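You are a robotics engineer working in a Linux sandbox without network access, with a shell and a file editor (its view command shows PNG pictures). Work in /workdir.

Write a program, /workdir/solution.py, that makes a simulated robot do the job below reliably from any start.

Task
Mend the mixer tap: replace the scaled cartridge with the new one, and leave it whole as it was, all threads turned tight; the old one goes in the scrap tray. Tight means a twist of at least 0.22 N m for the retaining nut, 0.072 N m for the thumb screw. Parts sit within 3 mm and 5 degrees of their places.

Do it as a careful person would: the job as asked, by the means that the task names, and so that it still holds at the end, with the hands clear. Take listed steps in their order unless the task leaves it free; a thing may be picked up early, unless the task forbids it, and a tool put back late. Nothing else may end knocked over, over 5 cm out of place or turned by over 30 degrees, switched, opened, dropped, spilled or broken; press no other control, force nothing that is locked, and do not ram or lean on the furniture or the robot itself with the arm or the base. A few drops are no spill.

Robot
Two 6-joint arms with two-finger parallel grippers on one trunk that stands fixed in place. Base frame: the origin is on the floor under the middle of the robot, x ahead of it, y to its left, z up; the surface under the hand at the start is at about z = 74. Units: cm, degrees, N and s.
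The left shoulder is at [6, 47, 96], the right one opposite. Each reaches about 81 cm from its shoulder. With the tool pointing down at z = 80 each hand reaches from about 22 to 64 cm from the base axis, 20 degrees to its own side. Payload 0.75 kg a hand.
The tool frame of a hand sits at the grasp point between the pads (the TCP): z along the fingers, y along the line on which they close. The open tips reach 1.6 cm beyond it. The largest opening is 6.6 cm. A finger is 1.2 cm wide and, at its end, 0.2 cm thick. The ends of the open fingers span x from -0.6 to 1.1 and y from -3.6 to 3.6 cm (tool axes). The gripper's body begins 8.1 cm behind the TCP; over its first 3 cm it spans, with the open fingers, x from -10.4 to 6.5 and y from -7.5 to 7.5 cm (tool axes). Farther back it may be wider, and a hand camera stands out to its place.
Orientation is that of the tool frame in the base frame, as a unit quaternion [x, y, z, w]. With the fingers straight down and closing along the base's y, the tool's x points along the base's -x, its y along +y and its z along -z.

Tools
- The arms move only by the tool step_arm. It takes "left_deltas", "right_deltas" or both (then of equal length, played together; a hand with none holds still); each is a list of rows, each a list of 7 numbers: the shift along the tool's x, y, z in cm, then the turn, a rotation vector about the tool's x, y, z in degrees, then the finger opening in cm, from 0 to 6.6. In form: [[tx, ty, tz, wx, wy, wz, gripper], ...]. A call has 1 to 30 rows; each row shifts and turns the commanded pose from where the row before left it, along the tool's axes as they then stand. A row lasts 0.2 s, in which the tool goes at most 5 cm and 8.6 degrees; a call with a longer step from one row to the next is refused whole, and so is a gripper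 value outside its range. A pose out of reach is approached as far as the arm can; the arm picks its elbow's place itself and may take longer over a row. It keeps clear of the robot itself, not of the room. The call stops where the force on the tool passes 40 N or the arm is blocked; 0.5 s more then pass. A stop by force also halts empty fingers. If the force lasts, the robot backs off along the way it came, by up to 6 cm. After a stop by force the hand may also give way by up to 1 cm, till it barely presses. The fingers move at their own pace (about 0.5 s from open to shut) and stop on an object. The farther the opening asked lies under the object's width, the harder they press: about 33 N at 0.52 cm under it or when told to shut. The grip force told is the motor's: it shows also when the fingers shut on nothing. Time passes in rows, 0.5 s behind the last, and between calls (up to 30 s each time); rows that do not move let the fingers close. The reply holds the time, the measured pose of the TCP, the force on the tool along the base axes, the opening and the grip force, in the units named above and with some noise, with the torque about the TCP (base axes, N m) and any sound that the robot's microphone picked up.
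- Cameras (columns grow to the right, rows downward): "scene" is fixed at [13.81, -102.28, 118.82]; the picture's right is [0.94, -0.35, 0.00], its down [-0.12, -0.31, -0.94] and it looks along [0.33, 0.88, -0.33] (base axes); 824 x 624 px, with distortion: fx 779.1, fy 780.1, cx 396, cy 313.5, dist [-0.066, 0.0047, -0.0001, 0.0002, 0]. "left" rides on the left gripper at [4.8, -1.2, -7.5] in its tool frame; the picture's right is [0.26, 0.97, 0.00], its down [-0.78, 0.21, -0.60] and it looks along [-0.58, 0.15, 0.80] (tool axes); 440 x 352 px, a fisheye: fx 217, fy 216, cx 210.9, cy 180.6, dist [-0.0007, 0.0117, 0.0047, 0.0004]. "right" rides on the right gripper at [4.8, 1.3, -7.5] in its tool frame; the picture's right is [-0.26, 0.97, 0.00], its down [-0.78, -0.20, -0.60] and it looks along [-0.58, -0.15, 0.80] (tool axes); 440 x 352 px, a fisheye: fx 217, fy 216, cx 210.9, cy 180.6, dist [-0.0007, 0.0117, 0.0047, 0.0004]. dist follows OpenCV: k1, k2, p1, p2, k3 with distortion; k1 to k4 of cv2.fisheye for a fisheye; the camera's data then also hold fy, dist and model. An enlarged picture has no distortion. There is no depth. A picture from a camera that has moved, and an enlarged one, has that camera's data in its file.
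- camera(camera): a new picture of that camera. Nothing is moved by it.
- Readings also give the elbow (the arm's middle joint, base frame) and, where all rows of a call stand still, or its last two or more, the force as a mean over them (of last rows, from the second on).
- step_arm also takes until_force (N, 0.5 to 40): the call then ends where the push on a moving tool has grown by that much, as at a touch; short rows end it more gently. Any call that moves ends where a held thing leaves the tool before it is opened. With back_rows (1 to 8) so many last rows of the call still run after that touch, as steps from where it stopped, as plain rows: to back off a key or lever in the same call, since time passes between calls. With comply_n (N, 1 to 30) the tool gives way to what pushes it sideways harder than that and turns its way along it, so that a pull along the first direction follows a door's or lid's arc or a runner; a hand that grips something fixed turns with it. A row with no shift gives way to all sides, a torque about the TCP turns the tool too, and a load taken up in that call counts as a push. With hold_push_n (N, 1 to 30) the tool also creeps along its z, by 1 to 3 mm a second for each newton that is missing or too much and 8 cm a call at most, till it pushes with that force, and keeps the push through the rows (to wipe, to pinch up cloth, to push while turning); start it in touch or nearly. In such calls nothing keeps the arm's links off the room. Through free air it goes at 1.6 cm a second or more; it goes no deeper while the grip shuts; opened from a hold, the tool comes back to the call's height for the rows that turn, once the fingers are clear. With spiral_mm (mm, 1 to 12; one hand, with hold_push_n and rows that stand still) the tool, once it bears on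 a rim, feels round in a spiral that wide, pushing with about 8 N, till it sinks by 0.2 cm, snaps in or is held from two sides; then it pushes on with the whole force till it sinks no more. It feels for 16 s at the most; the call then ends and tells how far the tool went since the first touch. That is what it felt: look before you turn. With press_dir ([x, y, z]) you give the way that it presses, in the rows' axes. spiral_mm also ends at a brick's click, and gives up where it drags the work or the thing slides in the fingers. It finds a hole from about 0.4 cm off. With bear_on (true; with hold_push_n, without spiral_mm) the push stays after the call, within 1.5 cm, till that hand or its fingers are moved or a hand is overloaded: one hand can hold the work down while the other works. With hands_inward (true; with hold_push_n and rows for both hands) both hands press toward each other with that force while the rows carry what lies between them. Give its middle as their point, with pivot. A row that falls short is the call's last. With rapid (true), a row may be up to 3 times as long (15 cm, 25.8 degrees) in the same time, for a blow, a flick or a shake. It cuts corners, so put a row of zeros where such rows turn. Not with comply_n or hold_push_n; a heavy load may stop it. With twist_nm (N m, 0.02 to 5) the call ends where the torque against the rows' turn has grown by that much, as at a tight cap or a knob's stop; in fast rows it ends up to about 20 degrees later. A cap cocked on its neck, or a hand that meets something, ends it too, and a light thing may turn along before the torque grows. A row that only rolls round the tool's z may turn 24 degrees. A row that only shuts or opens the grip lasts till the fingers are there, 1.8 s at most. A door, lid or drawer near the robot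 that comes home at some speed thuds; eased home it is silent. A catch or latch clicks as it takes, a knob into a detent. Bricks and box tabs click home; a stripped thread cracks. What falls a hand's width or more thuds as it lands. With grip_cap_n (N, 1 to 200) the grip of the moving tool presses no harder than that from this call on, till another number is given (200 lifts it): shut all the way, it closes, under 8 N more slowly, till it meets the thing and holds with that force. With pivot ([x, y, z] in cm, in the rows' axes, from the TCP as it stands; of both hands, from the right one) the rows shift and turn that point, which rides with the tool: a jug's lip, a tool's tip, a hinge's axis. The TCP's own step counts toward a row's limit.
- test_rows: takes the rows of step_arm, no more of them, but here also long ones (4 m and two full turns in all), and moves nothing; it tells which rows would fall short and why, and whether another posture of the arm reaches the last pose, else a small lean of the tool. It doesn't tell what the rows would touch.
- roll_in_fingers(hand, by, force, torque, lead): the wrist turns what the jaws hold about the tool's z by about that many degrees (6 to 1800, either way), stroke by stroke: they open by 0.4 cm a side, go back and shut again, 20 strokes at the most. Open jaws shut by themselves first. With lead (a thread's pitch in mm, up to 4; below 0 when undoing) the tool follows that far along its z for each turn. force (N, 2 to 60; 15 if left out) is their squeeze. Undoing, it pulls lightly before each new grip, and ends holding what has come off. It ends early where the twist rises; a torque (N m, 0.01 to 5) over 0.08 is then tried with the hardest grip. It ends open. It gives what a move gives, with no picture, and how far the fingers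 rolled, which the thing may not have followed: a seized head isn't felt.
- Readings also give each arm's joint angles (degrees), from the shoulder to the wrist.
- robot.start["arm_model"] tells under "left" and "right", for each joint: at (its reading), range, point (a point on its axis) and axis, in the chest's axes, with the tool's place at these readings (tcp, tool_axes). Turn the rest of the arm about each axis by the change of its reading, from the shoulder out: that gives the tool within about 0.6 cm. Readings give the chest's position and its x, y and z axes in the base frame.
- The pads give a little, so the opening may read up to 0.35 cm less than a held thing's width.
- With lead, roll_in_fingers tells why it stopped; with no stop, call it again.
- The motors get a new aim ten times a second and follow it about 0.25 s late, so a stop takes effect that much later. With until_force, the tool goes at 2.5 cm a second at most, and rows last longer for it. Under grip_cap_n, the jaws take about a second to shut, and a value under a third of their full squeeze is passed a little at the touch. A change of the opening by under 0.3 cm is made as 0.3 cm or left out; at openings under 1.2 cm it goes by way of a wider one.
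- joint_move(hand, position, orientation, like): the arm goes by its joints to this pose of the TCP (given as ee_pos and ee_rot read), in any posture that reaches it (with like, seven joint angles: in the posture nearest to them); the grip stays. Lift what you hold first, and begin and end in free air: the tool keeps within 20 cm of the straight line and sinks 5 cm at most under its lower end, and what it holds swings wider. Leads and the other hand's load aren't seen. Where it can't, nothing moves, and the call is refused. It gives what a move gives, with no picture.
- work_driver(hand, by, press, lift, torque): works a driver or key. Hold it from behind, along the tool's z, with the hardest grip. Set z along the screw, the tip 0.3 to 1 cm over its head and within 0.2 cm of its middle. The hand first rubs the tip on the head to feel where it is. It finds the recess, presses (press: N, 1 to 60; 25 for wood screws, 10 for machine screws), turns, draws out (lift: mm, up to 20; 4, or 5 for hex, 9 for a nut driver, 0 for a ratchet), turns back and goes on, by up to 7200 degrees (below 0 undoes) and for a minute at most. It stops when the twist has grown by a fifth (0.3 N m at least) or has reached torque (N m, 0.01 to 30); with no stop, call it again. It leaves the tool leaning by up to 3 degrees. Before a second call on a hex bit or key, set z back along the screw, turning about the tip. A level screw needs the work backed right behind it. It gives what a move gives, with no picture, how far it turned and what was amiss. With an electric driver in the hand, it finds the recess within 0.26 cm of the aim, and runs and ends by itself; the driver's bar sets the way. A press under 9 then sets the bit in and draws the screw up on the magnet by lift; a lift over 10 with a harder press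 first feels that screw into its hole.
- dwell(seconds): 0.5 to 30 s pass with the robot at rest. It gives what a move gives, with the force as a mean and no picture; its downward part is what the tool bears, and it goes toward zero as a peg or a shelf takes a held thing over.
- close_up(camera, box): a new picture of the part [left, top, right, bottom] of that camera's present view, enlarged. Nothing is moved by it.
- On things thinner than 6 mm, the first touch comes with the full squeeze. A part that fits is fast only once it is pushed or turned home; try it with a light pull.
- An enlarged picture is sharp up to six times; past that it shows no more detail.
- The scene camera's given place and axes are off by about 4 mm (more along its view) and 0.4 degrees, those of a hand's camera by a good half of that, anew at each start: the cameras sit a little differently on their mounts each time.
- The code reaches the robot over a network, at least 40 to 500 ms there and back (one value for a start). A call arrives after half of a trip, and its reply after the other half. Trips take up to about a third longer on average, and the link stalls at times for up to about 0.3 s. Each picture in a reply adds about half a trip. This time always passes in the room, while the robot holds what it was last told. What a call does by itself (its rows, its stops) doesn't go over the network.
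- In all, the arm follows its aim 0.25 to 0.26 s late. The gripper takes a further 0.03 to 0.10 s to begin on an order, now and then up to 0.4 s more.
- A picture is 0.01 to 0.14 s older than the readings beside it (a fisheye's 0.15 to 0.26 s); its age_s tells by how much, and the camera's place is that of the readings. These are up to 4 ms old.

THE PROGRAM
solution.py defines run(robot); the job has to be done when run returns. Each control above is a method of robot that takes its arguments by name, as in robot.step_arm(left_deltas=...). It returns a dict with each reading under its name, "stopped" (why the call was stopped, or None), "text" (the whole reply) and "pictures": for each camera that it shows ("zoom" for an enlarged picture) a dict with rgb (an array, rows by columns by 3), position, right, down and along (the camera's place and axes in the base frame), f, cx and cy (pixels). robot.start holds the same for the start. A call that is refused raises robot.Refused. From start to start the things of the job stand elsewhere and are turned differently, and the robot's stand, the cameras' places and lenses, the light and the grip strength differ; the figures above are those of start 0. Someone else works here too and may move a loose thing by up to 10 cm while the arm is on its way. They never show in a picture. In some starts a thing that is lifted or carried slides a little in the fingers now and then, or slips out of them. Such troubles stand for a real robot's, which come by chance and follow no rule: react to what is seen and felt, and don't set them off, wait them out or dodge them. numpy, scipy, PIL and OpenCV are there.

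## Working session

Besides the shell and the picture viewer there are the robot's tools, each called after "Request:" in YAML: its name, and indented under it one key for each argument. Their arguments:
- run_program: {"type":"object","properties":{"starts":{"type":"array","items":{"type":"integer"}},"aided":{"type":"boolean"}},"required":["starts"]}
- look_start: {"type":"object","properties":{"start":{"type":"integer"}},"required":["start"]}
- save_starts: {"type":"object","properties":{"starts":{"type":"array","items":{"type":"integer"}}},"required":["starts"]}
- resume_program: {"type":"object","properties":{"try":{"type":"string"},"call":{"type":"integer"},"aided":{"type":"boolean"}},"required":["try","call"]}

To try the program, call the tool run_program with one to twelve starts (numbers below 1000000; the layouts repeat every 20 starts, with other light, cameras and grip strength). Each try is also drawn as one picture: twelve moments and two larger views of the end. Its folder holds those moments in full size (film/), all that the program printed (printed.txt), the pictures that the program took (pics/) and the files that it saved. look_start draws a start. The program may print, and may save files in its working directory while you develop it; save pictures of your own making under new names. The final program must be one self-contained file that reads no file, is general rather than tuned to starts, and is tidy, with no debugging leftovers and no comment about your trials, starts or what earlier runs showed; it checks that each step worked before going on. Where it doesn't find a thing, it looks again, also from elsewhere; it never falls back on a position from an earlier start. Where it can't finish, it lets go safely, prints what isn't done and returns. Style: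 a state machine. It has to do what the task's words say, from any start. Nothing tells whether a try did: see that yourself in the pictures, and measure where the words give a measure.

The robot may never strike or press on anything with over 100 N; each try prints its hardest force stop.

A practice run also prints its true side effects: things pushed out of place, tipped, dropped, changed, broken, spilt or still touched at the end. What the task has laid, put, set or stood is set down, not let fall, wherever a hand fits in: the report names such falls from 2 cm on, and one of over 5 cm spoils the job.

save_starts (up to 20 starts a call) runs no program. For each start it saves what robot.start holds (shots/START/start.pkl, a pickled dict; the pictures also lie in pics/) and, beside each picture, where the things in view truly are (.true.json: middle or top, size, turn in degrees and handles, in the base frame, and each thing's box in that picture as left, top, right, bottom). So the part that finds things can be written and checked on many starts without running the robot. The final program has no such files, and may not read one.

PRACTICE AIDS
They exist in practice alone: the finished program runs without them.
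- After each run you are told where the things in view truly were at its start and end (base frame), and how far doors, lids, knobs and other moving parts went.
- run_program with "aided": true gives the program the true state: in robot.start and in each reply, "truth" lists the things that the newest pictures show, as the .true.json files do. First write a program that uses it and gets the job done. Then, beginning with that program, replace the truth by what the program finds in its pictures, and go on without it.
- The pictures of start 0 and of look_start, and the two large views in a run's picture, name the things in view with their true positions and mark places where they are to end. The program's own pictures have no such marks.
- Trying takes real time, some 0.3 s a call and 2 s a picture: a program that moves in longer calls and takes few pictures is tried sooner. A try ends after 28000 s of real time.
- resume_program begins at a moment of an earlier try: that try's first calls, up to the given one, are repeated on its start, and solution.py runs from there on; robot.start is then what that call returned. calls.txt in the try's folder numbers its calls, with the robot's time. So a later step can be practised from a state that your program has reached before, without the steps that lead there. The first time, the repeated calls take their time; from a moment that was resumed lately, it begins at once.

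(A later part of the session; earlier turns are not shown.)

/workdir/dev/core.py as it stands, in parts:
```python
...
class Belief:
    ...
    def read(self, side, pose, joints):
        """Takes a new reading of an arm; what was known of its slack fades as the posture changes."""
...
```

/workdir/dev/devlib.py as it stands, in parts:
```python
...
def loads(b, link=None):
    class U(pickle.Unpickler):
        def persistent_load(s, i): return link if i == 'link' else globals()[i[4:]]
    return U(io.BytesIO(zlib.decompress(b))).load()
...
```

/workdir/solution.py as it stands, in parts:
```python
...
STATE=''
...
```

View /tmp/m.jpg

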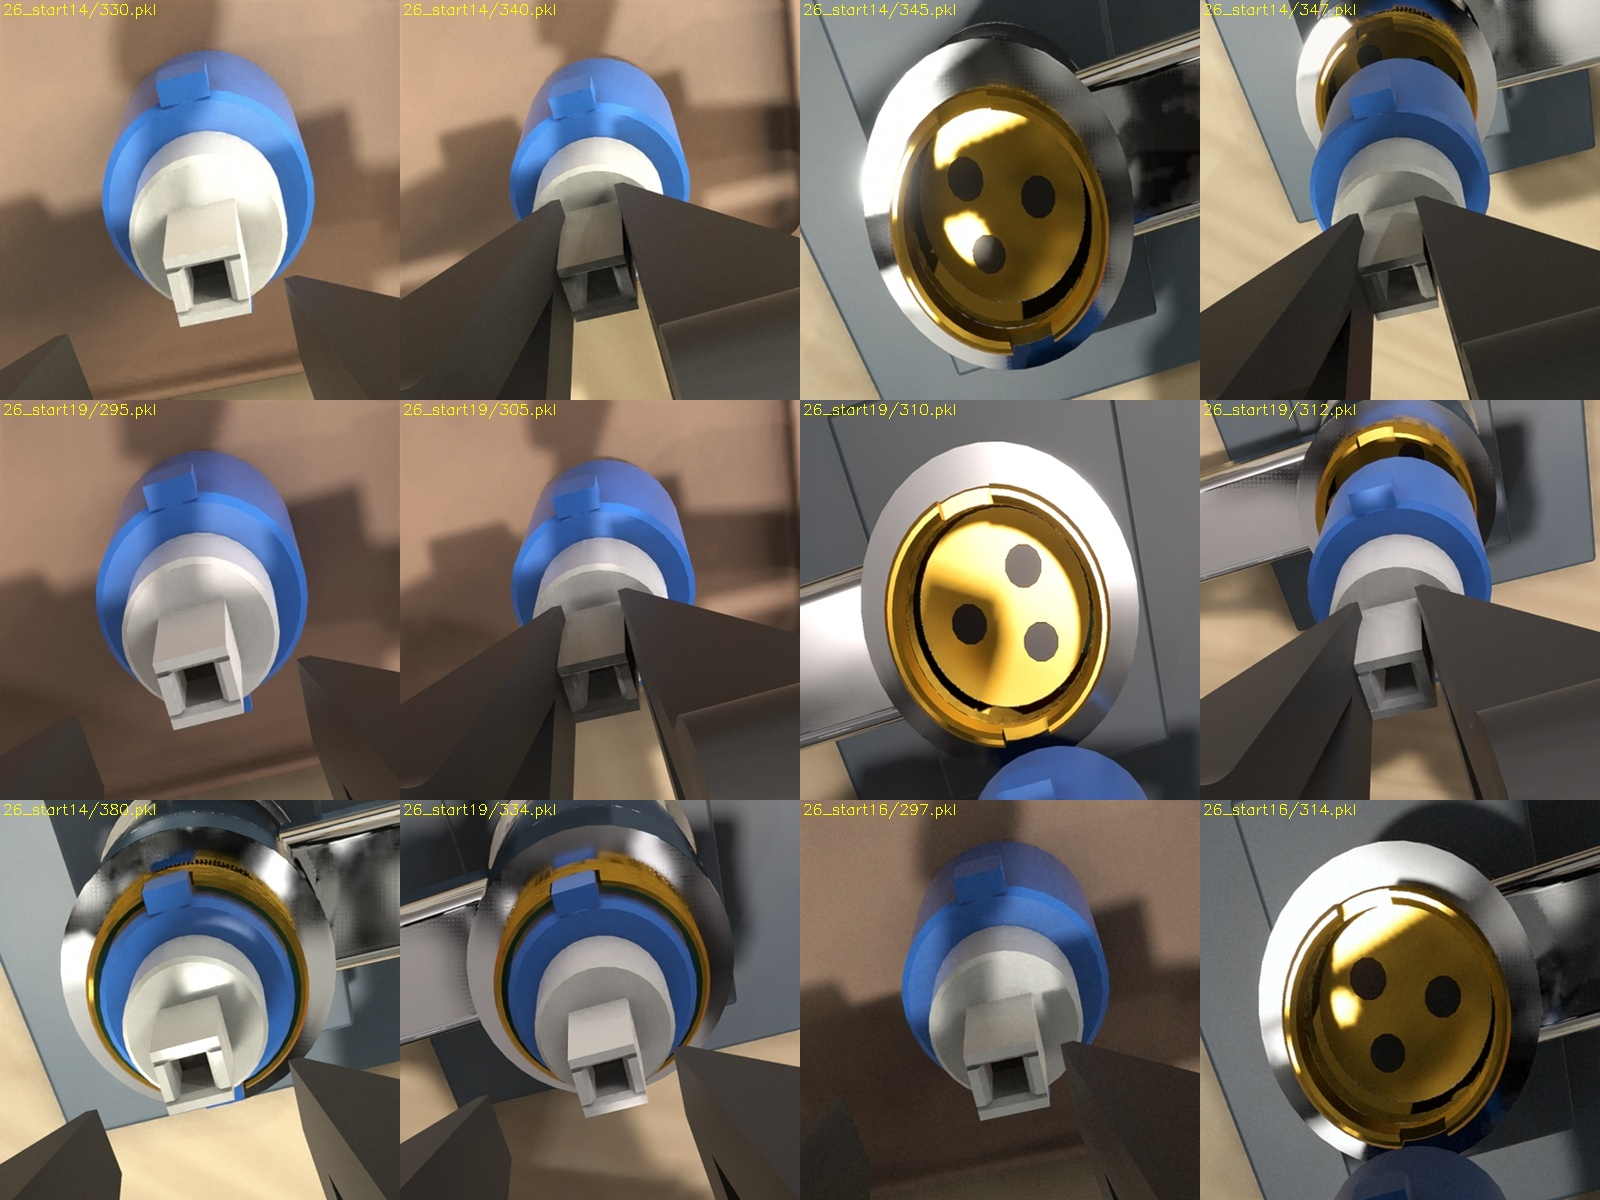

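```bash
cd /workdir/runs; cat > /workdir/dev/drift.py <<'E'
import sys,glob,os
exec(open('/workdir/dev/core.py').read()); STATE=''
exec(open('/workdir/dev/devlib.py').read())
for d in sys.argv[1:]:
    print('==',d); last=None; states=sorted((int(os.path.basename(f).split('_')[1]),os.path.basename(f)[10:-4]) for f in glob.glob(d+'/state_*'))
    prev=0
    for f in sorted(glob.glob(d+'/[0-9]*.pkl'),key=lambda f:int(os.path.basename(f)[:-4])):
        t=loads(open(f,'rb').read())['truth']; n=int(os.path.basename(f)[:-4])
        b=t.get('mixer body'); 
        if not b: continue
        cur=np.array(b['centre'][:2]+[b['yaw']])
        if last is not None and (np.abs(cur-last)>[.15,.15,1.5]).any():
            print('  ',prev,'->',n,[s for k,s in states if k<=n][-1],cur-last); last=cur
        elif last is None: last=cur
        prev=n
E
python3 ../dev/drift.py 026_start{2,22,13,0,16,18}; awk '/^\[505 /,/^\[570 /' 026_start22/log.txt | cut -c1-200 | head -90
```

```text
== 026_start2
   27 -> 40 put_aside [ 0.1 -0.2 -2. ]
   208 -> 219 take_off [ 0.2 -0.2 -2. ]
   652 -> 663 fasten [ 0.4 -0.4 -4. ]
== 026_start22
   25 -> 39 put_aside [ 0.1 -0.1 -2. ]
   87 -> 100 take_off [ 0.2 -0.3 -2. ]
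== 026_start13
   431 -> 446 fasten [ 0.  -0.2 -1. ]
== 026_start0
   413 -> 427 fasten [ 0.  -0.2 -2. ]
== 026_start16
   390 -> 402 fasten [ 0.  -0.2 -1. ]
== 026_start18
   25 -> 41 put_aside [ 0.  -0.2 -2. ]
```

```bash
cd /workdir/runs; sel(){ awk -v a=$2 -v b=$3 '{n=substr($1,2)+0} n>=a&&n<=b' $1 | cut -c1-${4:-220}; }; declare -f sel > /workdir/dev/sel.sh; sel 026_start22/log.txt 495 570; echo; sel 026_start22/calls_log.txt 0 0; awk '$1>=508&&$1<=534' 026_start22/calls_log.txt | cut -c1-230
```

```text
[502 1041s]   settle 1.98 0.04 -> True [ 0.07 -0.04  0.04 -1.05 -0.76 -0.4 ] elbow 36
[509 1051s]   creep -1.03 5 1.98 -> True p[40.45 -0.79 89.09] F[-6.6 -9.9 -0.4] Tz 0.03 q6 60.5 w 5.1 33.4  
[516 1061s]   creep -1.05 5 -> False p[40.44 -0.77 88.45] F[-10.5 -12.5   4. ] Tz 0.0 q6 60.2 w 5.1 33.4  
[516 1061s] == STATE fasten ['new', 'nut', 'dome'] 117 MB 13:46:37
[521 1069s]   settle 1.6 0.08 -> True [ 0.1  -0.   -0.04 -1.31 -0.9  -0.31] elbow 35
[529 1080s]   creep -1.6 4 1.6 -> False p[40.77 -0.89 90.93] F[-13.2 -16.8  -3.3] Tz 0.02 q6 59.6 w 4.35 32.5  
[530 1083s]   press 12 -> p[40.87 -0.88 91.17] F[7.3 8.7 4.4] Tz 0.09 q6 59.7 w 4.35 32.9  
[531 1087s]   press 20 -> p[40.9  -0.9  90.91] F[ 2.5  1.8 -2.3] Tz 0.04 q6 59.7 w 4.35 33.5  
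[532 1090s]   press 26 -> p[40.93 -0.93 91.11] F[-1.  -1.5 -4.3] Tz -0.01 q6 59.7 w 4.35 32.8  
[533 1094s]   press 31 -> p[40.97 -0.9  91.21] F[-4.5 -6.5 -4.2] Tz 0.02 q6 59.6 w 4.35 33.0  
[533 1094s] !! SETBACK the dome does not snap on | truth {'mixer body': ([38.0, -0.2, 80.7], -99.0, 0), 'new cartridge': ([40.0, -0.5, 87.7], -99.0, 0), 'mixer lever': ([45.7, -34.7, 75.9], 179.0, 0), 'dome shroud': ([40
[533 1094s] == STATE recover ['new', 'nut', 'dome'] 117 MB 13:47:50
[538 1101s]   creep 0.6 10 -> True p[41.04 -0.63 92.57] F[11.5 15.1  1.8] Tz -0.01 q6 59.9 w 5.94 0.0  
[540 1105s] == STATE resume ['new', 'nut', 'dome'] 117 MB 13:48:06
[540 1105s] == STATE fasten ['new', 'nut', 'dome'] 117 MB 13:48:06
[540 1105s] approach right dome 53.33
[542 1109s]    fit tap OK n 113 share 0.99 sur 1.4 [ 0.01  0.03  0.13  0.03 -0.04  0.02]
[542 1109s]    fit dome FAIL n 143 share 0.41 sur 2.8 [ 0.08 -0.03 -0.02  0.12  0.31  0.  ]
[543 1109s]    fit dome FAIL n 143 share 0.41 sur 3.3 [ 0.11 -0.05  0.03  0.25  0.27  0.  ]
[543 1109s]    truth dome [40.2, -0.4, 88.4] [86.3, 90.5] yaw -96.0 tilt 13 | belief [40.37 -0.82 86.41] yaw -99 tilt 0.0
[549 1122s]   settle 1.6 -> True [ 0.02  0.07 -0.01  0.4   0.06 -0.15] elbow 37
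[550 1124s]   close_on right dome -> p[40.38 -0.85 88.33] F[2.7 4.7 3.4] Tz -0.01 q6 -1.9 w 5.22 32.6  
[557 1135s]   settle 1.6 0.08 -> True [-0.01  0.04  0.02  0.43 -2.61 -0.11] elbow 36
[565 1146s]   creep -1.6 4 1.6 -> False p[40.53 -0.49 90.8 ] F[ -8.9 -10.8  -1.5] Tz -0.07 q6 -2.0 w 3.1 0.3  
[566 1149s]   press 12 -> p[40.64 -0.41 90.95] F[6.6 8.1 1.7] Tz -0.05 q6 -1.9 w 3.1 0.0  
[567 1153s]   ** right p[40.57 -0.51 90.87] F[-0.2 -1.8 -1.5] Tz -0.03 q6 -1.7 w 3.1 0.1  heard: snap
[567 1153s]   press 20 -> p[40.57 -0.51 90.87] F[-0.2 -1.8 -1.5] Tz -0.03 q6 -1.7 w 3.1 0.1  heard: snap
[570 1156s]    fit dome OK n 135 share 0.81 sur 1.4 [ 0.03 -0.01 -0.    0.25  0.37  0.  ]
[570 1156s]    fit new OK n 107 share 0.59 sur 0.9 [ 0.01 -0.01  0.    0.23  0.13 -0.04]
[570 1156s]    truth dome [39.9, -0.5, 87.8] [86.4, 89.1] yaw -98.0 tilt 0 | belief [40.37 -0.83 86.41] yaw -99 tilt 0.2
[570 1156s] == STATE resume ['new', 'nut', 'dome'] 117 MB 13:49:30
[570 1156s] == STATE fetch ['new', 'nut', 'dome'] 117 MB 13:49:30
[570 1156s] approach right lever 269.11

1 3.9 step_arm {'left_deltas': (12, [-4.11, 22.24, 7.54, 0.39, 0.2, -0.06], 6.6)} -> [29.94, 35.3, 103.99] [0.8, 0.6, 3.0] [0.07, 0.19, 0.01] 6.61 0.0 
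2 10.8 step_arm {'right_deltas': (17, [-12.93, 2.87, 6.17, -6.74, -14.65, -54.71], 6.6)} -> [40.29, 1.79, 100.61] [-7.9, -10.5, -4.6] [0.17, -0.13, 0.0] 6.61 0.0 
3 10.8 close_up {'camera': 'right', 'box': [86, 0, 300, 184]} -> 
4 23.0 step_arm {'right_deltas': (12, [1.77, -1.78, 1.3, 4.2, 7.55, 41.87], 6.6)} -> [39.89, -0.54, 98.92] [-6.9, -9.1, -3.4] [0.15, -0.12, 0.02] 6.61 0.1 
5 23.0 close_up {'camera': 'right', 'box': [97, 7, 332, 254]} -> 
6 23.0 close_up {'camera': 'right', 'box': [125, 7, 277, 150]} -> 
7 30.6 step_arm {'right_deltas': (17, [-0.06, 0.07, 0.8, 4.18, 0.32, 87.77], 6.6)} -> [39.83, -0.36, 98.36] [1.0, 0.0, 2.6] [-0.09, 0.1, 0.02] 6.61 0.2 
8 30.6 close_up {'camera': 'right', 'box': [96, 25, 330, 269]} -> 
9 30.6 close_up {'camera': 'right', 'box': [108, 73, 243, 207]} -> 
10 41.1 step_arm {'right_deltas': (30, [0.03, 0.01, -1.06, 7.01, 6.8, -186.68], 6.6)} -> [39.74, -0.53, 97.62] [10.7, 14.1, 3.1] [-0.13, 0.19, 0.03] 6.61 0.0 
20 70.1 step_arm {'right_deltas': (17, [28.25, -17.96, -4.22, -0.67, 7.27, 78.76], 6.6)} -> [40.32, -36.79, 98.27] [6.1, 2.5, 0.5] [-0.06, -0.02, 0.03] 6.61 0.1 
30 96.8 step_arm {'right_deltas': (2, [-0.0, 0.42, -1.85, -1.93, -1.2, -0.24], 3.9)} -> [39.74, -0.58, 93.41] [0.8, 1.1, -2.5] [-0.05, -0.07, 0.01] 3.89 0.1 
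40 116.7 step_arm {'right_deltas': (25, [-11.88, -27.0, 4.21, 8.78, 4.84, 132.69], 0.0)} -> [41.94, -37.78, 92.44] [0.1, 0.2, 2.8] [-0.1, 0.19, 0.03] 2.23 33.2 
50 134.2 step_arm {'right_deltas': (2, [0.01, -0.01, 0.2, 0.19, -0.09, -0.02], 0.0)} -> [39.54, -30.7, 76.23] [-5.6, -3.3, 5.3] [-0.07, -0.01, 0.01] 2.23 33.0 
60 155.4 step_arm {'right_deltas': (2, [-0.68, -0.21, 0.61, 1.07, -1.3, -0.05], 2.7)} -> [39.73, -0.72, 93.21] [2.6, 3.8, 1.6] [0.07, -0.17, 0.0] 2.7 0.1 
70 172.7 close_up {'camera': 'right', 'box': [116, 16, 296, 198]} -> 
80 193.9 step_arm {'right_deltas': (2, [0.21, -0.0, 1.96, 0.45, -1.31, -0.1], 2.7)} -> [39.8, -0.67, 94.28] [-6.7, -8.9, -0.7] [0.06, 0.03, -0.01] 2.73 0.1 
90 213.4 step_arm {'right_deltas': (2, [0.33, 0.17, -1.05, -0.49, 1.48, 0.05], 2.7)} -> [39.88, -0.71, 94.32] [-7.1, -9.1, -3.1] [0.12, -0.11, 0.01] 2.73 0.1 
100 230.8 close_up {'camera': 'right', 'box': [115, 17, 297, 200]} -> 
200 419.6 step_arm {'right_deltas': (6, [0.15, 0.15, -4.19, -0.98, 0.15, -0.04], 6.6)} -> [36.51, -42.11, 79.97] [-0.2, -0.2, -5.1] [0.08, -0.25, -0.06] 6.61 0.1 
300 642.5 step_arm {'left_deltas': (2, [-0.41, -0.04, -1.69, 0.31, -1.57, -0.03], 2.55)} -> [26.8, -7.65, 80.52] [2.8, -10.7, -1.1] [0.13, 0.11, 0.02] 2.61 0.0 
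400 833.2 step_arm {'right_deltas': (2, [-0.2, 0.03, 0.52, -0.0, 0.1, -0.05], 0.0)} -> [40.02, -0.92, 90.57] [1.9, 2.0, 0.9] [-0.18, 0.07, 0.02] 4.58 32.5 
500 1038.6 step_arm {'right_deltas': (1, [-0.04, 0.13, -0.64, -0.88, -1.38, -0.83], 0.0)} -> [40.12, -1.11, 90.33] [11.4, 14.2, 0.3] [-0.08, 0.17, -0.01] 5.1 32.9 
600 1212.7 step_arm {'right_deltas': (2, [0.01, 0.0, 0.2, 0.16, 0.09, -0.01], 0.0)} -> [40.06, -0.98, 92.91] [3.6, 4.0, 4.2] [-0.22, 0.1, 0.0] 4.0 33.3 
700 1413.3 step_arm {'right_deltas': (3, [0.0, 0.0, 0.0, 0.0, 0.0, 4.0], 0.0)} -> [39.99, -1.07, 93.58] [3.0, 3.1, 5.2] [-0.11, -0.02, 0.15] 1.42 33.4 
508 1049.8 step_arm {'right_deltas': (2, [0.01, 0.01, 0.2, 0.14, 0.08, -0.01], 0.0)} -> [40.12, -0.96, 90.23] [-8.7, -11.6, 5.0] [-0.16, 0.08, 0.05] 5.1 33.0 
509 1051.1 step_arm {'right_deltas': (2, [0.0, 0.01, 0.34, 0.24, 0.14, -0.01], 0.0)} -> [40.11, -0.95, 89.35] [-6.6, -9.9, -0.4] [-0.03, 0.12, 0.03] 5.1 33.4 
510 1052.5 step_arm {'right_deltas': (2, [0.01, 0.01, 0.2, 0.14, 0.08, -0.01], 0.0)} -> [40.11, -0.95, 89.34] [-0.8, -1.4, 2.6] [-0.07, 0.11, 0.01] 5.1 32.9 
511 1053.9 step_arm {'right_deltas': (2, [0.01, 0.01, 0.2, 0.14, 0.08, -0.01], 0.0)} -> [40.11, -0.93, 89.04] [-6.3, -7.6, 0.7] [-0.13, 0.14, 0.03] 5.1 32.9 
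512 1055.3 step_arm {'right_deltas': (2, [-0.0, 0.03, 0.16, 0.07, 0.04, -0.02], 0.0)} -> [40.12, -0.92, 89.02] [0.5, -0.8, 4.2] [-0.16, 0.23, 0.06] 5.1 33.0 
513 1056.7 step_arm {'right_deltas': (2, [0.01, -0.01, 0.38, 0.29, 0.17, -0.01], 0.0)} -> [40.08, -0.95, 88.72] [-8.7, -12.3, 3.7] [-0.05, -0.08, -0.06] 5.1 33.0 
514 1058.1 step_arm {'right_deltas': (2, [0.0, 0.01, 0.34, 0.23, 0.13, -0.01], 0.0)} -> [40.09, -0.93, 88.72] [-9.7, -14.2, 6.2] [0.14, -0.18, -0.03] 5.1 33.1 
515 1059.5 step_arm {'right_deltas': (2, [0.01, 0.01, 0.2, 0.13, 0.08, -0.01], 0.0)} -> [40.09, -0.92, 88.72] [-6.4, -9.9, 9.0] [-0.11, 0.01, 0.0] 5.1 33.4 
516 1060.7 step_arm {'right_deltas': (1, [0.0, -0.0, -0.4, 0.0, 0.0, 0.0], 0.0)} -> [40.09, -0.93, 88.72] [-10.5, -12.5, 4.0] [0.14, -0.19, 0.0] 5.1 33.4 
517 1062.8 step_arm {'right_deltas': (1, [0.0, 0.0, 0.0, 0.0, 0.0, 0.0], 6.6)} -> [40.08, -0.94, 88.72] [3.4, 4.1, 1.1] [-0.12, 0.03, -0.01] 6.61 0.0 
518 1064.8 step_arm {'right_deltas': (5, [-0.14, -0.19, -4.03, -3.16, -1.37, -0.0], 6.6)} -> [40.19, -1.05, 90.63] [9.5, 12.8, 0.5] [-0.02, 0.04, 0.01] 6.61 0.1 
519 1066.2 step_arm {'right_deltas': (1, [0.0, 0.0, 0.0, 0.0, 0.0, 0.0], 3.1)} -> [40.22, -1.12, 90.72] [9.7, 12.9, 0.5] [-0.18, 0.11, -0.05] 4.35 33.3 
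520 1067.6 step_arm {'right_deltas': (2, [-0.12, 0.13, -0.75, -0.81, -1.28, -0.24], 3.1)} -> [40.22, -1.09, 90.96] [9.2, 11.4, -1.1] [-0.13, 0.18, 0.04] 4.35 33.2 
521 1069.0 step_arm {'right_deltas': (2, [-0.28, 0.13, -0.76, -0.92, -0.54, 0.17], 3.1)} -> [40.24, -1.06, 91.51] [7.8, 11.5, -1.0] [-0.28, 0.31, 0.04] 4.35 32.9 
522 1070.5 step_arm {'right_deltas': (2, [-0.1, -0.11, 1.22, 0.95, 0.56, 0.14], 3.1)} -> [40.26, -1.06, 91.51] [0.5, 0.7, 1.5] [-0.35, 0.33, 0.05] 4.35 32.8 
523 1071.9 step_arm {'right_deltas': (2, [0.0, 0.01, 0.34, 0.24, 0.14, -0.01], 3.1)} -> [40.26, -1.06, 91.56] [-13.2, -16.7, -3.5] [-0.03, -0.02, 0.07] 4.35 33.2 
524 1073.3 step_arm {'right_deltas': (2, [0.0, 0.01, 0.34, 0.24, 0.14, -0.01], 3.1)} -> [40.26, -1.05, 91.56] [-11.3, -13.8, -0.2] [-0.27, 0.19, 0.04] 4.35 33.2 
525 1074.7 step_arm {'right_deltas': (2, [0.01, 0.0, 0.2, 0.15, 0.09, -0.01], 3.1)} -> [40.29, -1.04, 91.53] [-13.0, -16.6, -0.6] [-0.14, 0.19, 0.02] 4.35 32.8 
526 1076.0 step_arm {'right_deltas': (2, [0.01, 0.0, 0.2, 0.15, 0.09, -0.01], 3.1)} -> [40.33, -1.04, 91.48] [-3.0, -3.2, 5.1] [-0.42, 0.36, 0.05] 4.35 33.1 
527 1077.5 step_arm {'right_deltas': (2, [0.0, 0.01, 0.34, 0.24, 0.14, -0.01], 3.1)} -> [40.37, -1.05, 91.4] [-6.0, -8.8, 4.9] [-0.49, 0.39, 0.07] 4.35 33.5 
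528 1078.8 step_arm {'right_deltas': (2, [0.0, 0.01, 0.34, 0.24, 0.14, -0.01], 3.1)} -> [40.41, -1.07, 91.16] [-5.2, -6.2, 7.9] [-0.39, 0.27, 0.11] 4.35 32.9 
529 1080.0 step_arm {'right_deltas': (1, [-0.01, 0.02, -0.83, 0.0, 0.0, 0.0], 3.1)} -> [40.42, -1.06, 91.17] [-13.2, -16.8, -3.3] [0.01, -0.05, 0.02] 4.35 32.5 
530 1083.4 step_arm {'right_deltas': (12, [0.08, 0.08, -1.21, -1.16, -0.39, -0.05], 3.1)} -> [40.52, -1.05, 91.41] [7.3, 8.7, 4.4] [-0.45, 0.3, 0.09] 4.35 32.9 
531 1086.9 step_arm {'right_deltas': (12, [0.07, -0.14, -0.21, -0.15, -0.04, -0.01], 3.1)} -> [40.55, -1.07, 91.15] [2.5, 1.8, -2.3] [-0.13, -0.04, 0.04] 4.35 33.5 
532 1090.5 step_arm {'right_deltas': (12, [0.08, -0.17, -0.25, -0.2, -0.07, -0.01], 3.1)} -> [40.58, -1.1, 91.35] [-1.0, -1.5, -4.3] [0.02, -0.14, -0.01] 4.35 32.8 
533 1093.9 step_arm {'right_deltas': (12, [0.1, -0.24, -0.09, -0.08, 0.0, -0.0], 3.1)} -> [40.62, -1.07, 91.45] [-4.5, -6.5, -4.2] [-0.05, -0.04, 0.02] 4.35 33.0 
534 1095.4 step_arm {'right_deltas': (1, [0.0, 0.0, 0.0, 0.0, 0.0, 0.0], 5.949999999999999)} -> [40.69, -0.91, 91.8] [-1.0, -1.9, -4.0] [0.04, -0.11, 0.0] 5.94 0.1 
```

```bash
cd /workdir/runs; . ../dev/sel.sh; sel 026_start2/log.txt 645 665; awk '$1>=648&&$1<=664' 026_start2/calls_log.txt | cut -c1-230; echo;  awk '$1>=206&&$1<=220' 026_start2/calls_log.txt | cut -c1-230; echo; awk '$1>=27&&$1<=40' 026_start2/calls_log.txt | cut -c1-230
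```

```text
[645 1096s]   settle 1.6 -> True [ 0.07 -0.03  0.03  1.06  2.51 -0.23] elbow 35
[646 1097s]   close_on right screw -> p[40.54 -0.62 93.53] F[7.8 9.7 4.3] Tz 0.02 q6 -162.1 w 1.43 29.6  
[648 1109s]   roll 324.09 -> p[40.5  -0.61 93.45] F[6.  8.6 2.1] Tz 0.02 q6 161.3 w 1.43 28.8  
[651 1115s]   roll -323.65 -> p[40.48 -0.8  94.11] F[ 9.7 12.7  1.3] Tz 0.01 q6 -161.5 w 2.74 0.2  
[652 1115s]    fit tap OK n 152 share 0.99 sur 1.1 [-0.    0.01  0.12 -0.01  0.03 -0.04]
[652 1115s]    fit screw OK n 53 share 0.77 sur 0.5 [ 0.01  0.    0.02 -0.04 -0.03  0.  ]
[656 1121s]   settle 1.6 -> True [-0.02 -0.01  0.15  0.77  2.31 -0.25] elbow 35
[657 1122s]   close_on right screw -> p[40.43 -0.69 93.02] F[10.1 12.9 -0.4] Tz -0.03 q6 -161.9 w 1.43 29.0  
[659 1135s]   roll 323.92 -> p[40.76 -1.12 93.04] F[ 6.2  7.1 -0.6] Tz 0.04 q6 161.7 w 1.43 28.7  
[662 1140s]   roll -324.1 -> p[40.58 -0.56 95.15] F[6.7 9.1 0.4] Tz 0.01 q6 -161.7 w 2.74 0.0  
[663 1140s]    fit tap OK n 153 share 0.10 0.99 sur 2.3 [ 0.34  0.41  0.14 -0.01  0.02 -3.09]
[663 1140s]    fit screw OK n 43 share 0.77 sur 0.5 [ 0.01  0.01  0.02 -0.02 -0.    0.  ]
648 1109.2 step_arm {'right_deltas': (30, [0.0, 0.0, 0.0, 0.0, 0.0, 324.09], 0.0), 'twist_nm': 0.06} -> [40.04, -1.16, 93.69] [6.0, 8.6, 2.1] [-0.05, -0.04, 0.02] 1.43 28.8 
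649 1110.7 step_arm {'right_deltas': (1, [0.0, 0.0, 0.0, 0.0, 0.0, 0.0], 2.7)} -> [40.04, -1.16, 93.69] [-0.1, 0.1, 0.6] [0.03, 0.0, -0.01] 2.74 0.0 
650 1111.8 step_arm {'right_deltas': (2, [-0.09, -0.01, -1.54, -0.4, 1.18, 0.03], 2.7)} -> [39.87, -1.42, 93.82] [0.8, 1.1, -3.1] [0.13, -0.13, -0.03] 2.74 0.2 
651 1115.4 step_arm {'right_deltas': (14, [0.0, 0.0, 0.0, 0.0, 0.0, -323.65], 2.7)} -> [40.02, -1.36, 94.35] [9.7, 12.7, 1.3] [-0.09, 0.09, 0.01] 2.74 0.2 
652 1115.4 close_up {'camera': 'right', 'box': [121, 13, 312, 207]} -> 
653 1117.4 step_arm {'right_deltas': (2, [0.08, -0.23, 1.42, -0.31, -0.97, -0.21], 2.7)} -> [40.12, -1.22, 94.31] [-8.7, -11.7, -2.8] [0.11, -0.08, -0.05] 2.74 0.2 
654 1118.5 step_arm {'right_deltas': (2, [-0.27, -0.02, 0.81, -0.35, -1.09, -0.1], 2.7)} -> [39.83, -1.34, 93.54] [-5.9, -6.5, -1.3] [0.16, -0.13, -0.01] 2.74 0.0 
655 1119.7 step_arm {'right_deltas': (2, [0.38, 0.02, -0.28, 0.26, 0.8, 0.12], 2.7)} -> [39.99, -1.07, 93.77] [-0.5, -0.3, 1.6] [-0.15, 0.12, 0.01] 2.74 0.0 
656 1121.0 step_arm {'right_deltas': (2, [-0.15, 0.15, -0.93, 0.16, 0.5, 0.11], 2.7)} -> [39.98, -1.21, 93.6] [8.4, 12.4, 1.8] [-0.15, 0.08, -0.04] 2.74 0.1 
657 1122.5 step_arm {'right_deltas': (1, [0.0, 0.0, 0.0, 0.0, 0.0, 0.0], 0.0)} -> [39.96, -1.25, 93.28] [10.1, 12.9, -0.4] [-0.23, 0.15, -0.03] 1.43 29.0 
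658 1123.4 step_arm {'right_deltas': (1, [0.0, 0.0, 0.12, 0.0, 0.0, 0.0], 0.0)} -> [39.96, -1.25, 93.28] [11.7, 15.0, 3.3] [-0.27, 0.09, -0.01] 1.43 28.7 
659 1134.6 step_arm {'right_deltas': (30, [0.0, 0.0, 0.0, 0.0, 0.0, 323.92], 0.0), 'twist_nm': 0.06} -> [40.29, -1.67, 93.29] [6.2, 7.1, -0.6] [-0.25, 0.05, 0.04] 1.43 28.7 
660 1135.5 step_arm {'right_deltas': (1, [0.0, 0.0, 0.0, 0.0, 0.0, 0.0], 2.7)} -> [39.95, -1.42, 93.3] [4.4, 5.5, -0.3] [-0.03, 0.08, 0.04] 2.74 0.0 
661 1136.6 step_arm {'right_deltas': (2, [0.34, -0.06, -2.01, -0.73, 2.24, -0.18], 2.7)} -> [40.13, -1.2, 94.73] [1.4, 2.0, -2.8] [0.16, -0.14, 0.01] 2.74 0.1 
662 1140.1 step_arm {'right_deltas': (14, [0.0, 0.0, 0.0, 0.0, 0.0, -324.1], 2.7)} -> [40.12, -1.12, 95.38] [6.7, 9.1, 0.4] [-0.09, 0.03, 0.01] 2.74 0.0 
663 1140.1 close_up {'camera': 'right', 'box': [130, 18, 309, 198]} -> 
664 1142.8 step_arm {'right_deltas': (4, [-0.33, 0.94, 3.1, -1.75, -3.47, 0.26], 2.7)} -> [40.27, -1.75, 93.73] [1.0, 3.0, 3.1] [-0.12, 0.18, -0.02] 2.74 0.0 

206 372.0 step_arm {'right_deltas': (2, [-0.11, 0.07, -0.76, 0.13, 0.4, 0.04], 6.199999999999999)} -> [39.91, -0.6, 89.72] [8.1, 9.0, -1.9] [0.13, -0.09, 0.02] 6.16 0.0 
207 375.6 step_arm {'right_deltas': (14, [0.0, 0.0, 0.0, 0.0, 0.0, 323.85], 6.199999999999999)} -> [39.86, -0.78, 89.96] [7.6, 10.7, -0.4] [-0.12, 0.12, 0.03] 6.16 0.1 
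208 375.6 close_up {'camera': 'right', 'box': [106, 11, 298, 206]} -> 
209 377.6 step_arm {'right_deltas': (2, [0.17, -0.16, 1.76, 0.4, -1.2, -0.22], 6.199999999999999)} -> [40.01, -0.49, 89.63] [-8.7, -11.8, -2.1] [0.04, -0.01, 0.01] 6.16 0.0 
210 378.7 step_arm {'right_deltas': (2, [-0.37, -0.16, 0.86, 0.44, -1.32, -0.02], 6.199999999999999)} -> [39.76, -0.56, 89.11] [1.3, 1.5, 2.7] [-0.01, 0.0, 0.03] 6.16 0.0 
211 379.8 step_arm {'right_deltas': (2, [-0.1, 0.25, 0.08, 0.04, -0.1, 0.27], 6.199999999999999)} -> [39.62, -0.77, 88.65] [-4.6, -6.0, 0.2] [0.08, -0.07, 0.01] 6.16 0.1 
212 381.0 step_arm {'right_deltas': (2, [0.35, 0.22, -0.75, -0.4, 1.24, 0.09], 6.199999999999999)} -> [39.97, -0.61, 88.79] [2.3, 4.3, 0.5] [-0.03, 0.02, 0.03] 6.16 0.0 
213 382.1 step_arm {'right_deltas': (2, [-0.11, -0.28, -0.89, -0.13, 0.4, -0.22], 6.199999999999999)} -> [39.87, -0.74, 88.8] [9.9, 13.4, -0.7] [0.17, -0.1, 0.0] 6.16 0.0 
214 383.8 step_arm {'right_deltas': (1, [0.0, 0.0, 0.0, 0.0, 0.0, 0.0], 0.0)} -> [39.82, -0.74, 88.8] [12.8, 16.4, -0.5] [-0.17, 0.36, -0.02] 4.59 28.2 
215 387.2 step_arm {'right_deltas': (14, [0.0, 0.0, 0.0, 0.0, 0.0, -323.83], 0.0)} -> [39.94, -1.0, 88.98] [3.6, 2.6, 0.3] [0.15, 0.03, -0.04] 4.56 28.4 
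216 388.4 step_arm {'right_deltas': (1, [0.0, 0.0, 0.0, 0.0, 0.0, 0.0], 6.199999999999999)} -> [39.84, -0.77, 89.29] [-1.8, -3.7, -3.2] [0.17, -0.12, -0.01] 6.16 0.0 
217 389.5 step_arm {'right_deltas': (2, [0.01, -0.12, -1.27, 0.37, 1.11, -0.11], 6.199999999999999)} -> [39.85, -0.73, 90.13] [11.6, 13.7, 1.4] [-0.13, 0.12, -0.02] 6.16 0.0 
218 393.1 step_arm {'right_deltas': (14, [0.0, 0.0, 0.0, 0.0, 0.0, 323.93], 6.199999999999999)} -> [39.76, -0.74, 90.17] [7.8, 9.7, 0.2] [-0.02, 0.0, -0.02] 6.16 0.0 
219 393.1 close_up {'camera': 'right', 'box': [106, 11, 299, 205]} -> 
220 395.4 step_arm {'right_deltas': (2, [-0.1, 0.48, 1.94, 0.48, -1.43, 0.48], 6.199999999999999)} -> [39.95, -0.71, 89.75] [-7.8, -12.0, -1.7] [0.07, -0.08, -0.01] 6.16 0.1 

27 81.7 close_up {'camera': 'right', 'box': [150, 79, 252, 180]} -> 
28 84.2 step_arm {'right_deltas': (5, [0.05, 0.05, 2.47, 2.05, 0.67, -0.29], 3.9)} -> [39.85, -0.53, 93.92] [-2.8, -4.4, 0.3] [0.01, 0.04, -0.01] 3.89 0.2 
29 85.1 step_arm {'right_deltas': (1, [0.36, -0.13, 0.36, 0.7, 1.03, 0.12], 3.9)} -> [39.51, -0.52, 93.59] [-0.2, -1.1, 1.3] [0.04, -0.01, 0.01] 3.89 0.2 
30 86.2 step_arm {'right_deltas': (2, [-0.23, -0.23, 0.13, 0.21, 0.12, 0.32], 3.9)} -> [39.49, -0.7, 93.38] [-5.5, -7.3, -1.5] [-0.01, -0.04, 0.06] 3.89 0.0 
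31 87.3 step_arm {'right_deltas': (2, [-0.14, 0.15, -0.25, -0.48, -0.3, 0.03], 3.9)} -> [39.62, -0.53, 93.54] [-8.8, -11.2, -3.1] [0.17, -0.09, -0.01] 3.89 0.0 
32 88.5 step_arm {'right_deltas': (1, [0.0, 0.0, 0.0, 0.0, 0.0, 0.0], 0.0)} -> [39.62, -0.56, 93.55] [-8.5, -11.6, 0.1] [0.12, -0.15, 0.0] 2.24 28.7 
33 89.6 step_arm {'right_deltas': (2, [-0.01, 0.08, -1.37, -1.14, -0.71, -0.04], 0.0)} -> [39.63, -0.57, 93.56] [-0.7, 0.6, 0.2] [0.12, -0.05, 0.01] 2.24 29.0 ['heard: pop']
34 90.7 step_arm {'right_deltas': (2, [-0.01, 0.01, -0.35, -0.27, -0.17, 0.0], 0.0)} -> [39.63, -0.57, 93.56] [8.3, 12.9, 0.2] [-0.22, 0.15, -0.04] 2.24 29.1 ['heard: snap']
35 91.8 step_arm {'right_deltas': (2, [-0.01, 0.0, -0.35, -0.27, -0.19, -12.25], 0.0)} -> [39.62, -0.58, 93.55] [9.5, 12.4, -2.3] [-0.09, 0.17, -0.02] 2.21 29.4 
36 93.0 step_arm {'right_deltas': (2, [-0.0, -0.01, -0.17, -0.1, -0.11, -11.99], 0.0)} -> [39.61, -0.58, 93.6] [3.0, 4.5, -10.2] [-0.03, 0.0, 0.0] 2.21 28.8 
37 94.3 step_arm {'right_deltas': (2, [-0.01, 0.0, -0.35, -0.17, -0.28, -12.0], 0.0)} -> [39.61, -0.6, 93.62] [-1.1, -1.6, -14.5] [0.16, -0.17, -0.07] 2.21 29.5 
38 95.5 step_arm {'right_deltas': (2, [-0.01, 0.0, -0.35, -0.11, -0.31, -12.0], 0.0)} -> [39.86, -0.72, 95.02] [8.8, 12.5, 1.2] [0.01, -0.04, -0.02] 2.21 29.1 ['heard: pop']
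39 97.3 step_arm {'right_deltas': (5, [-0.1, 0.08, -1.45, -0.33, -1.71, -0.04], 0.0)} -> [39.82, -0.77, 96.29] [6.9, 8.4, -0.4] [0.12, -0.07, 0.02] 2.21 29.0 
40 97.3 close_up {'camera': 'right', 'box': [144, 93, 272, 221]} -> 
```

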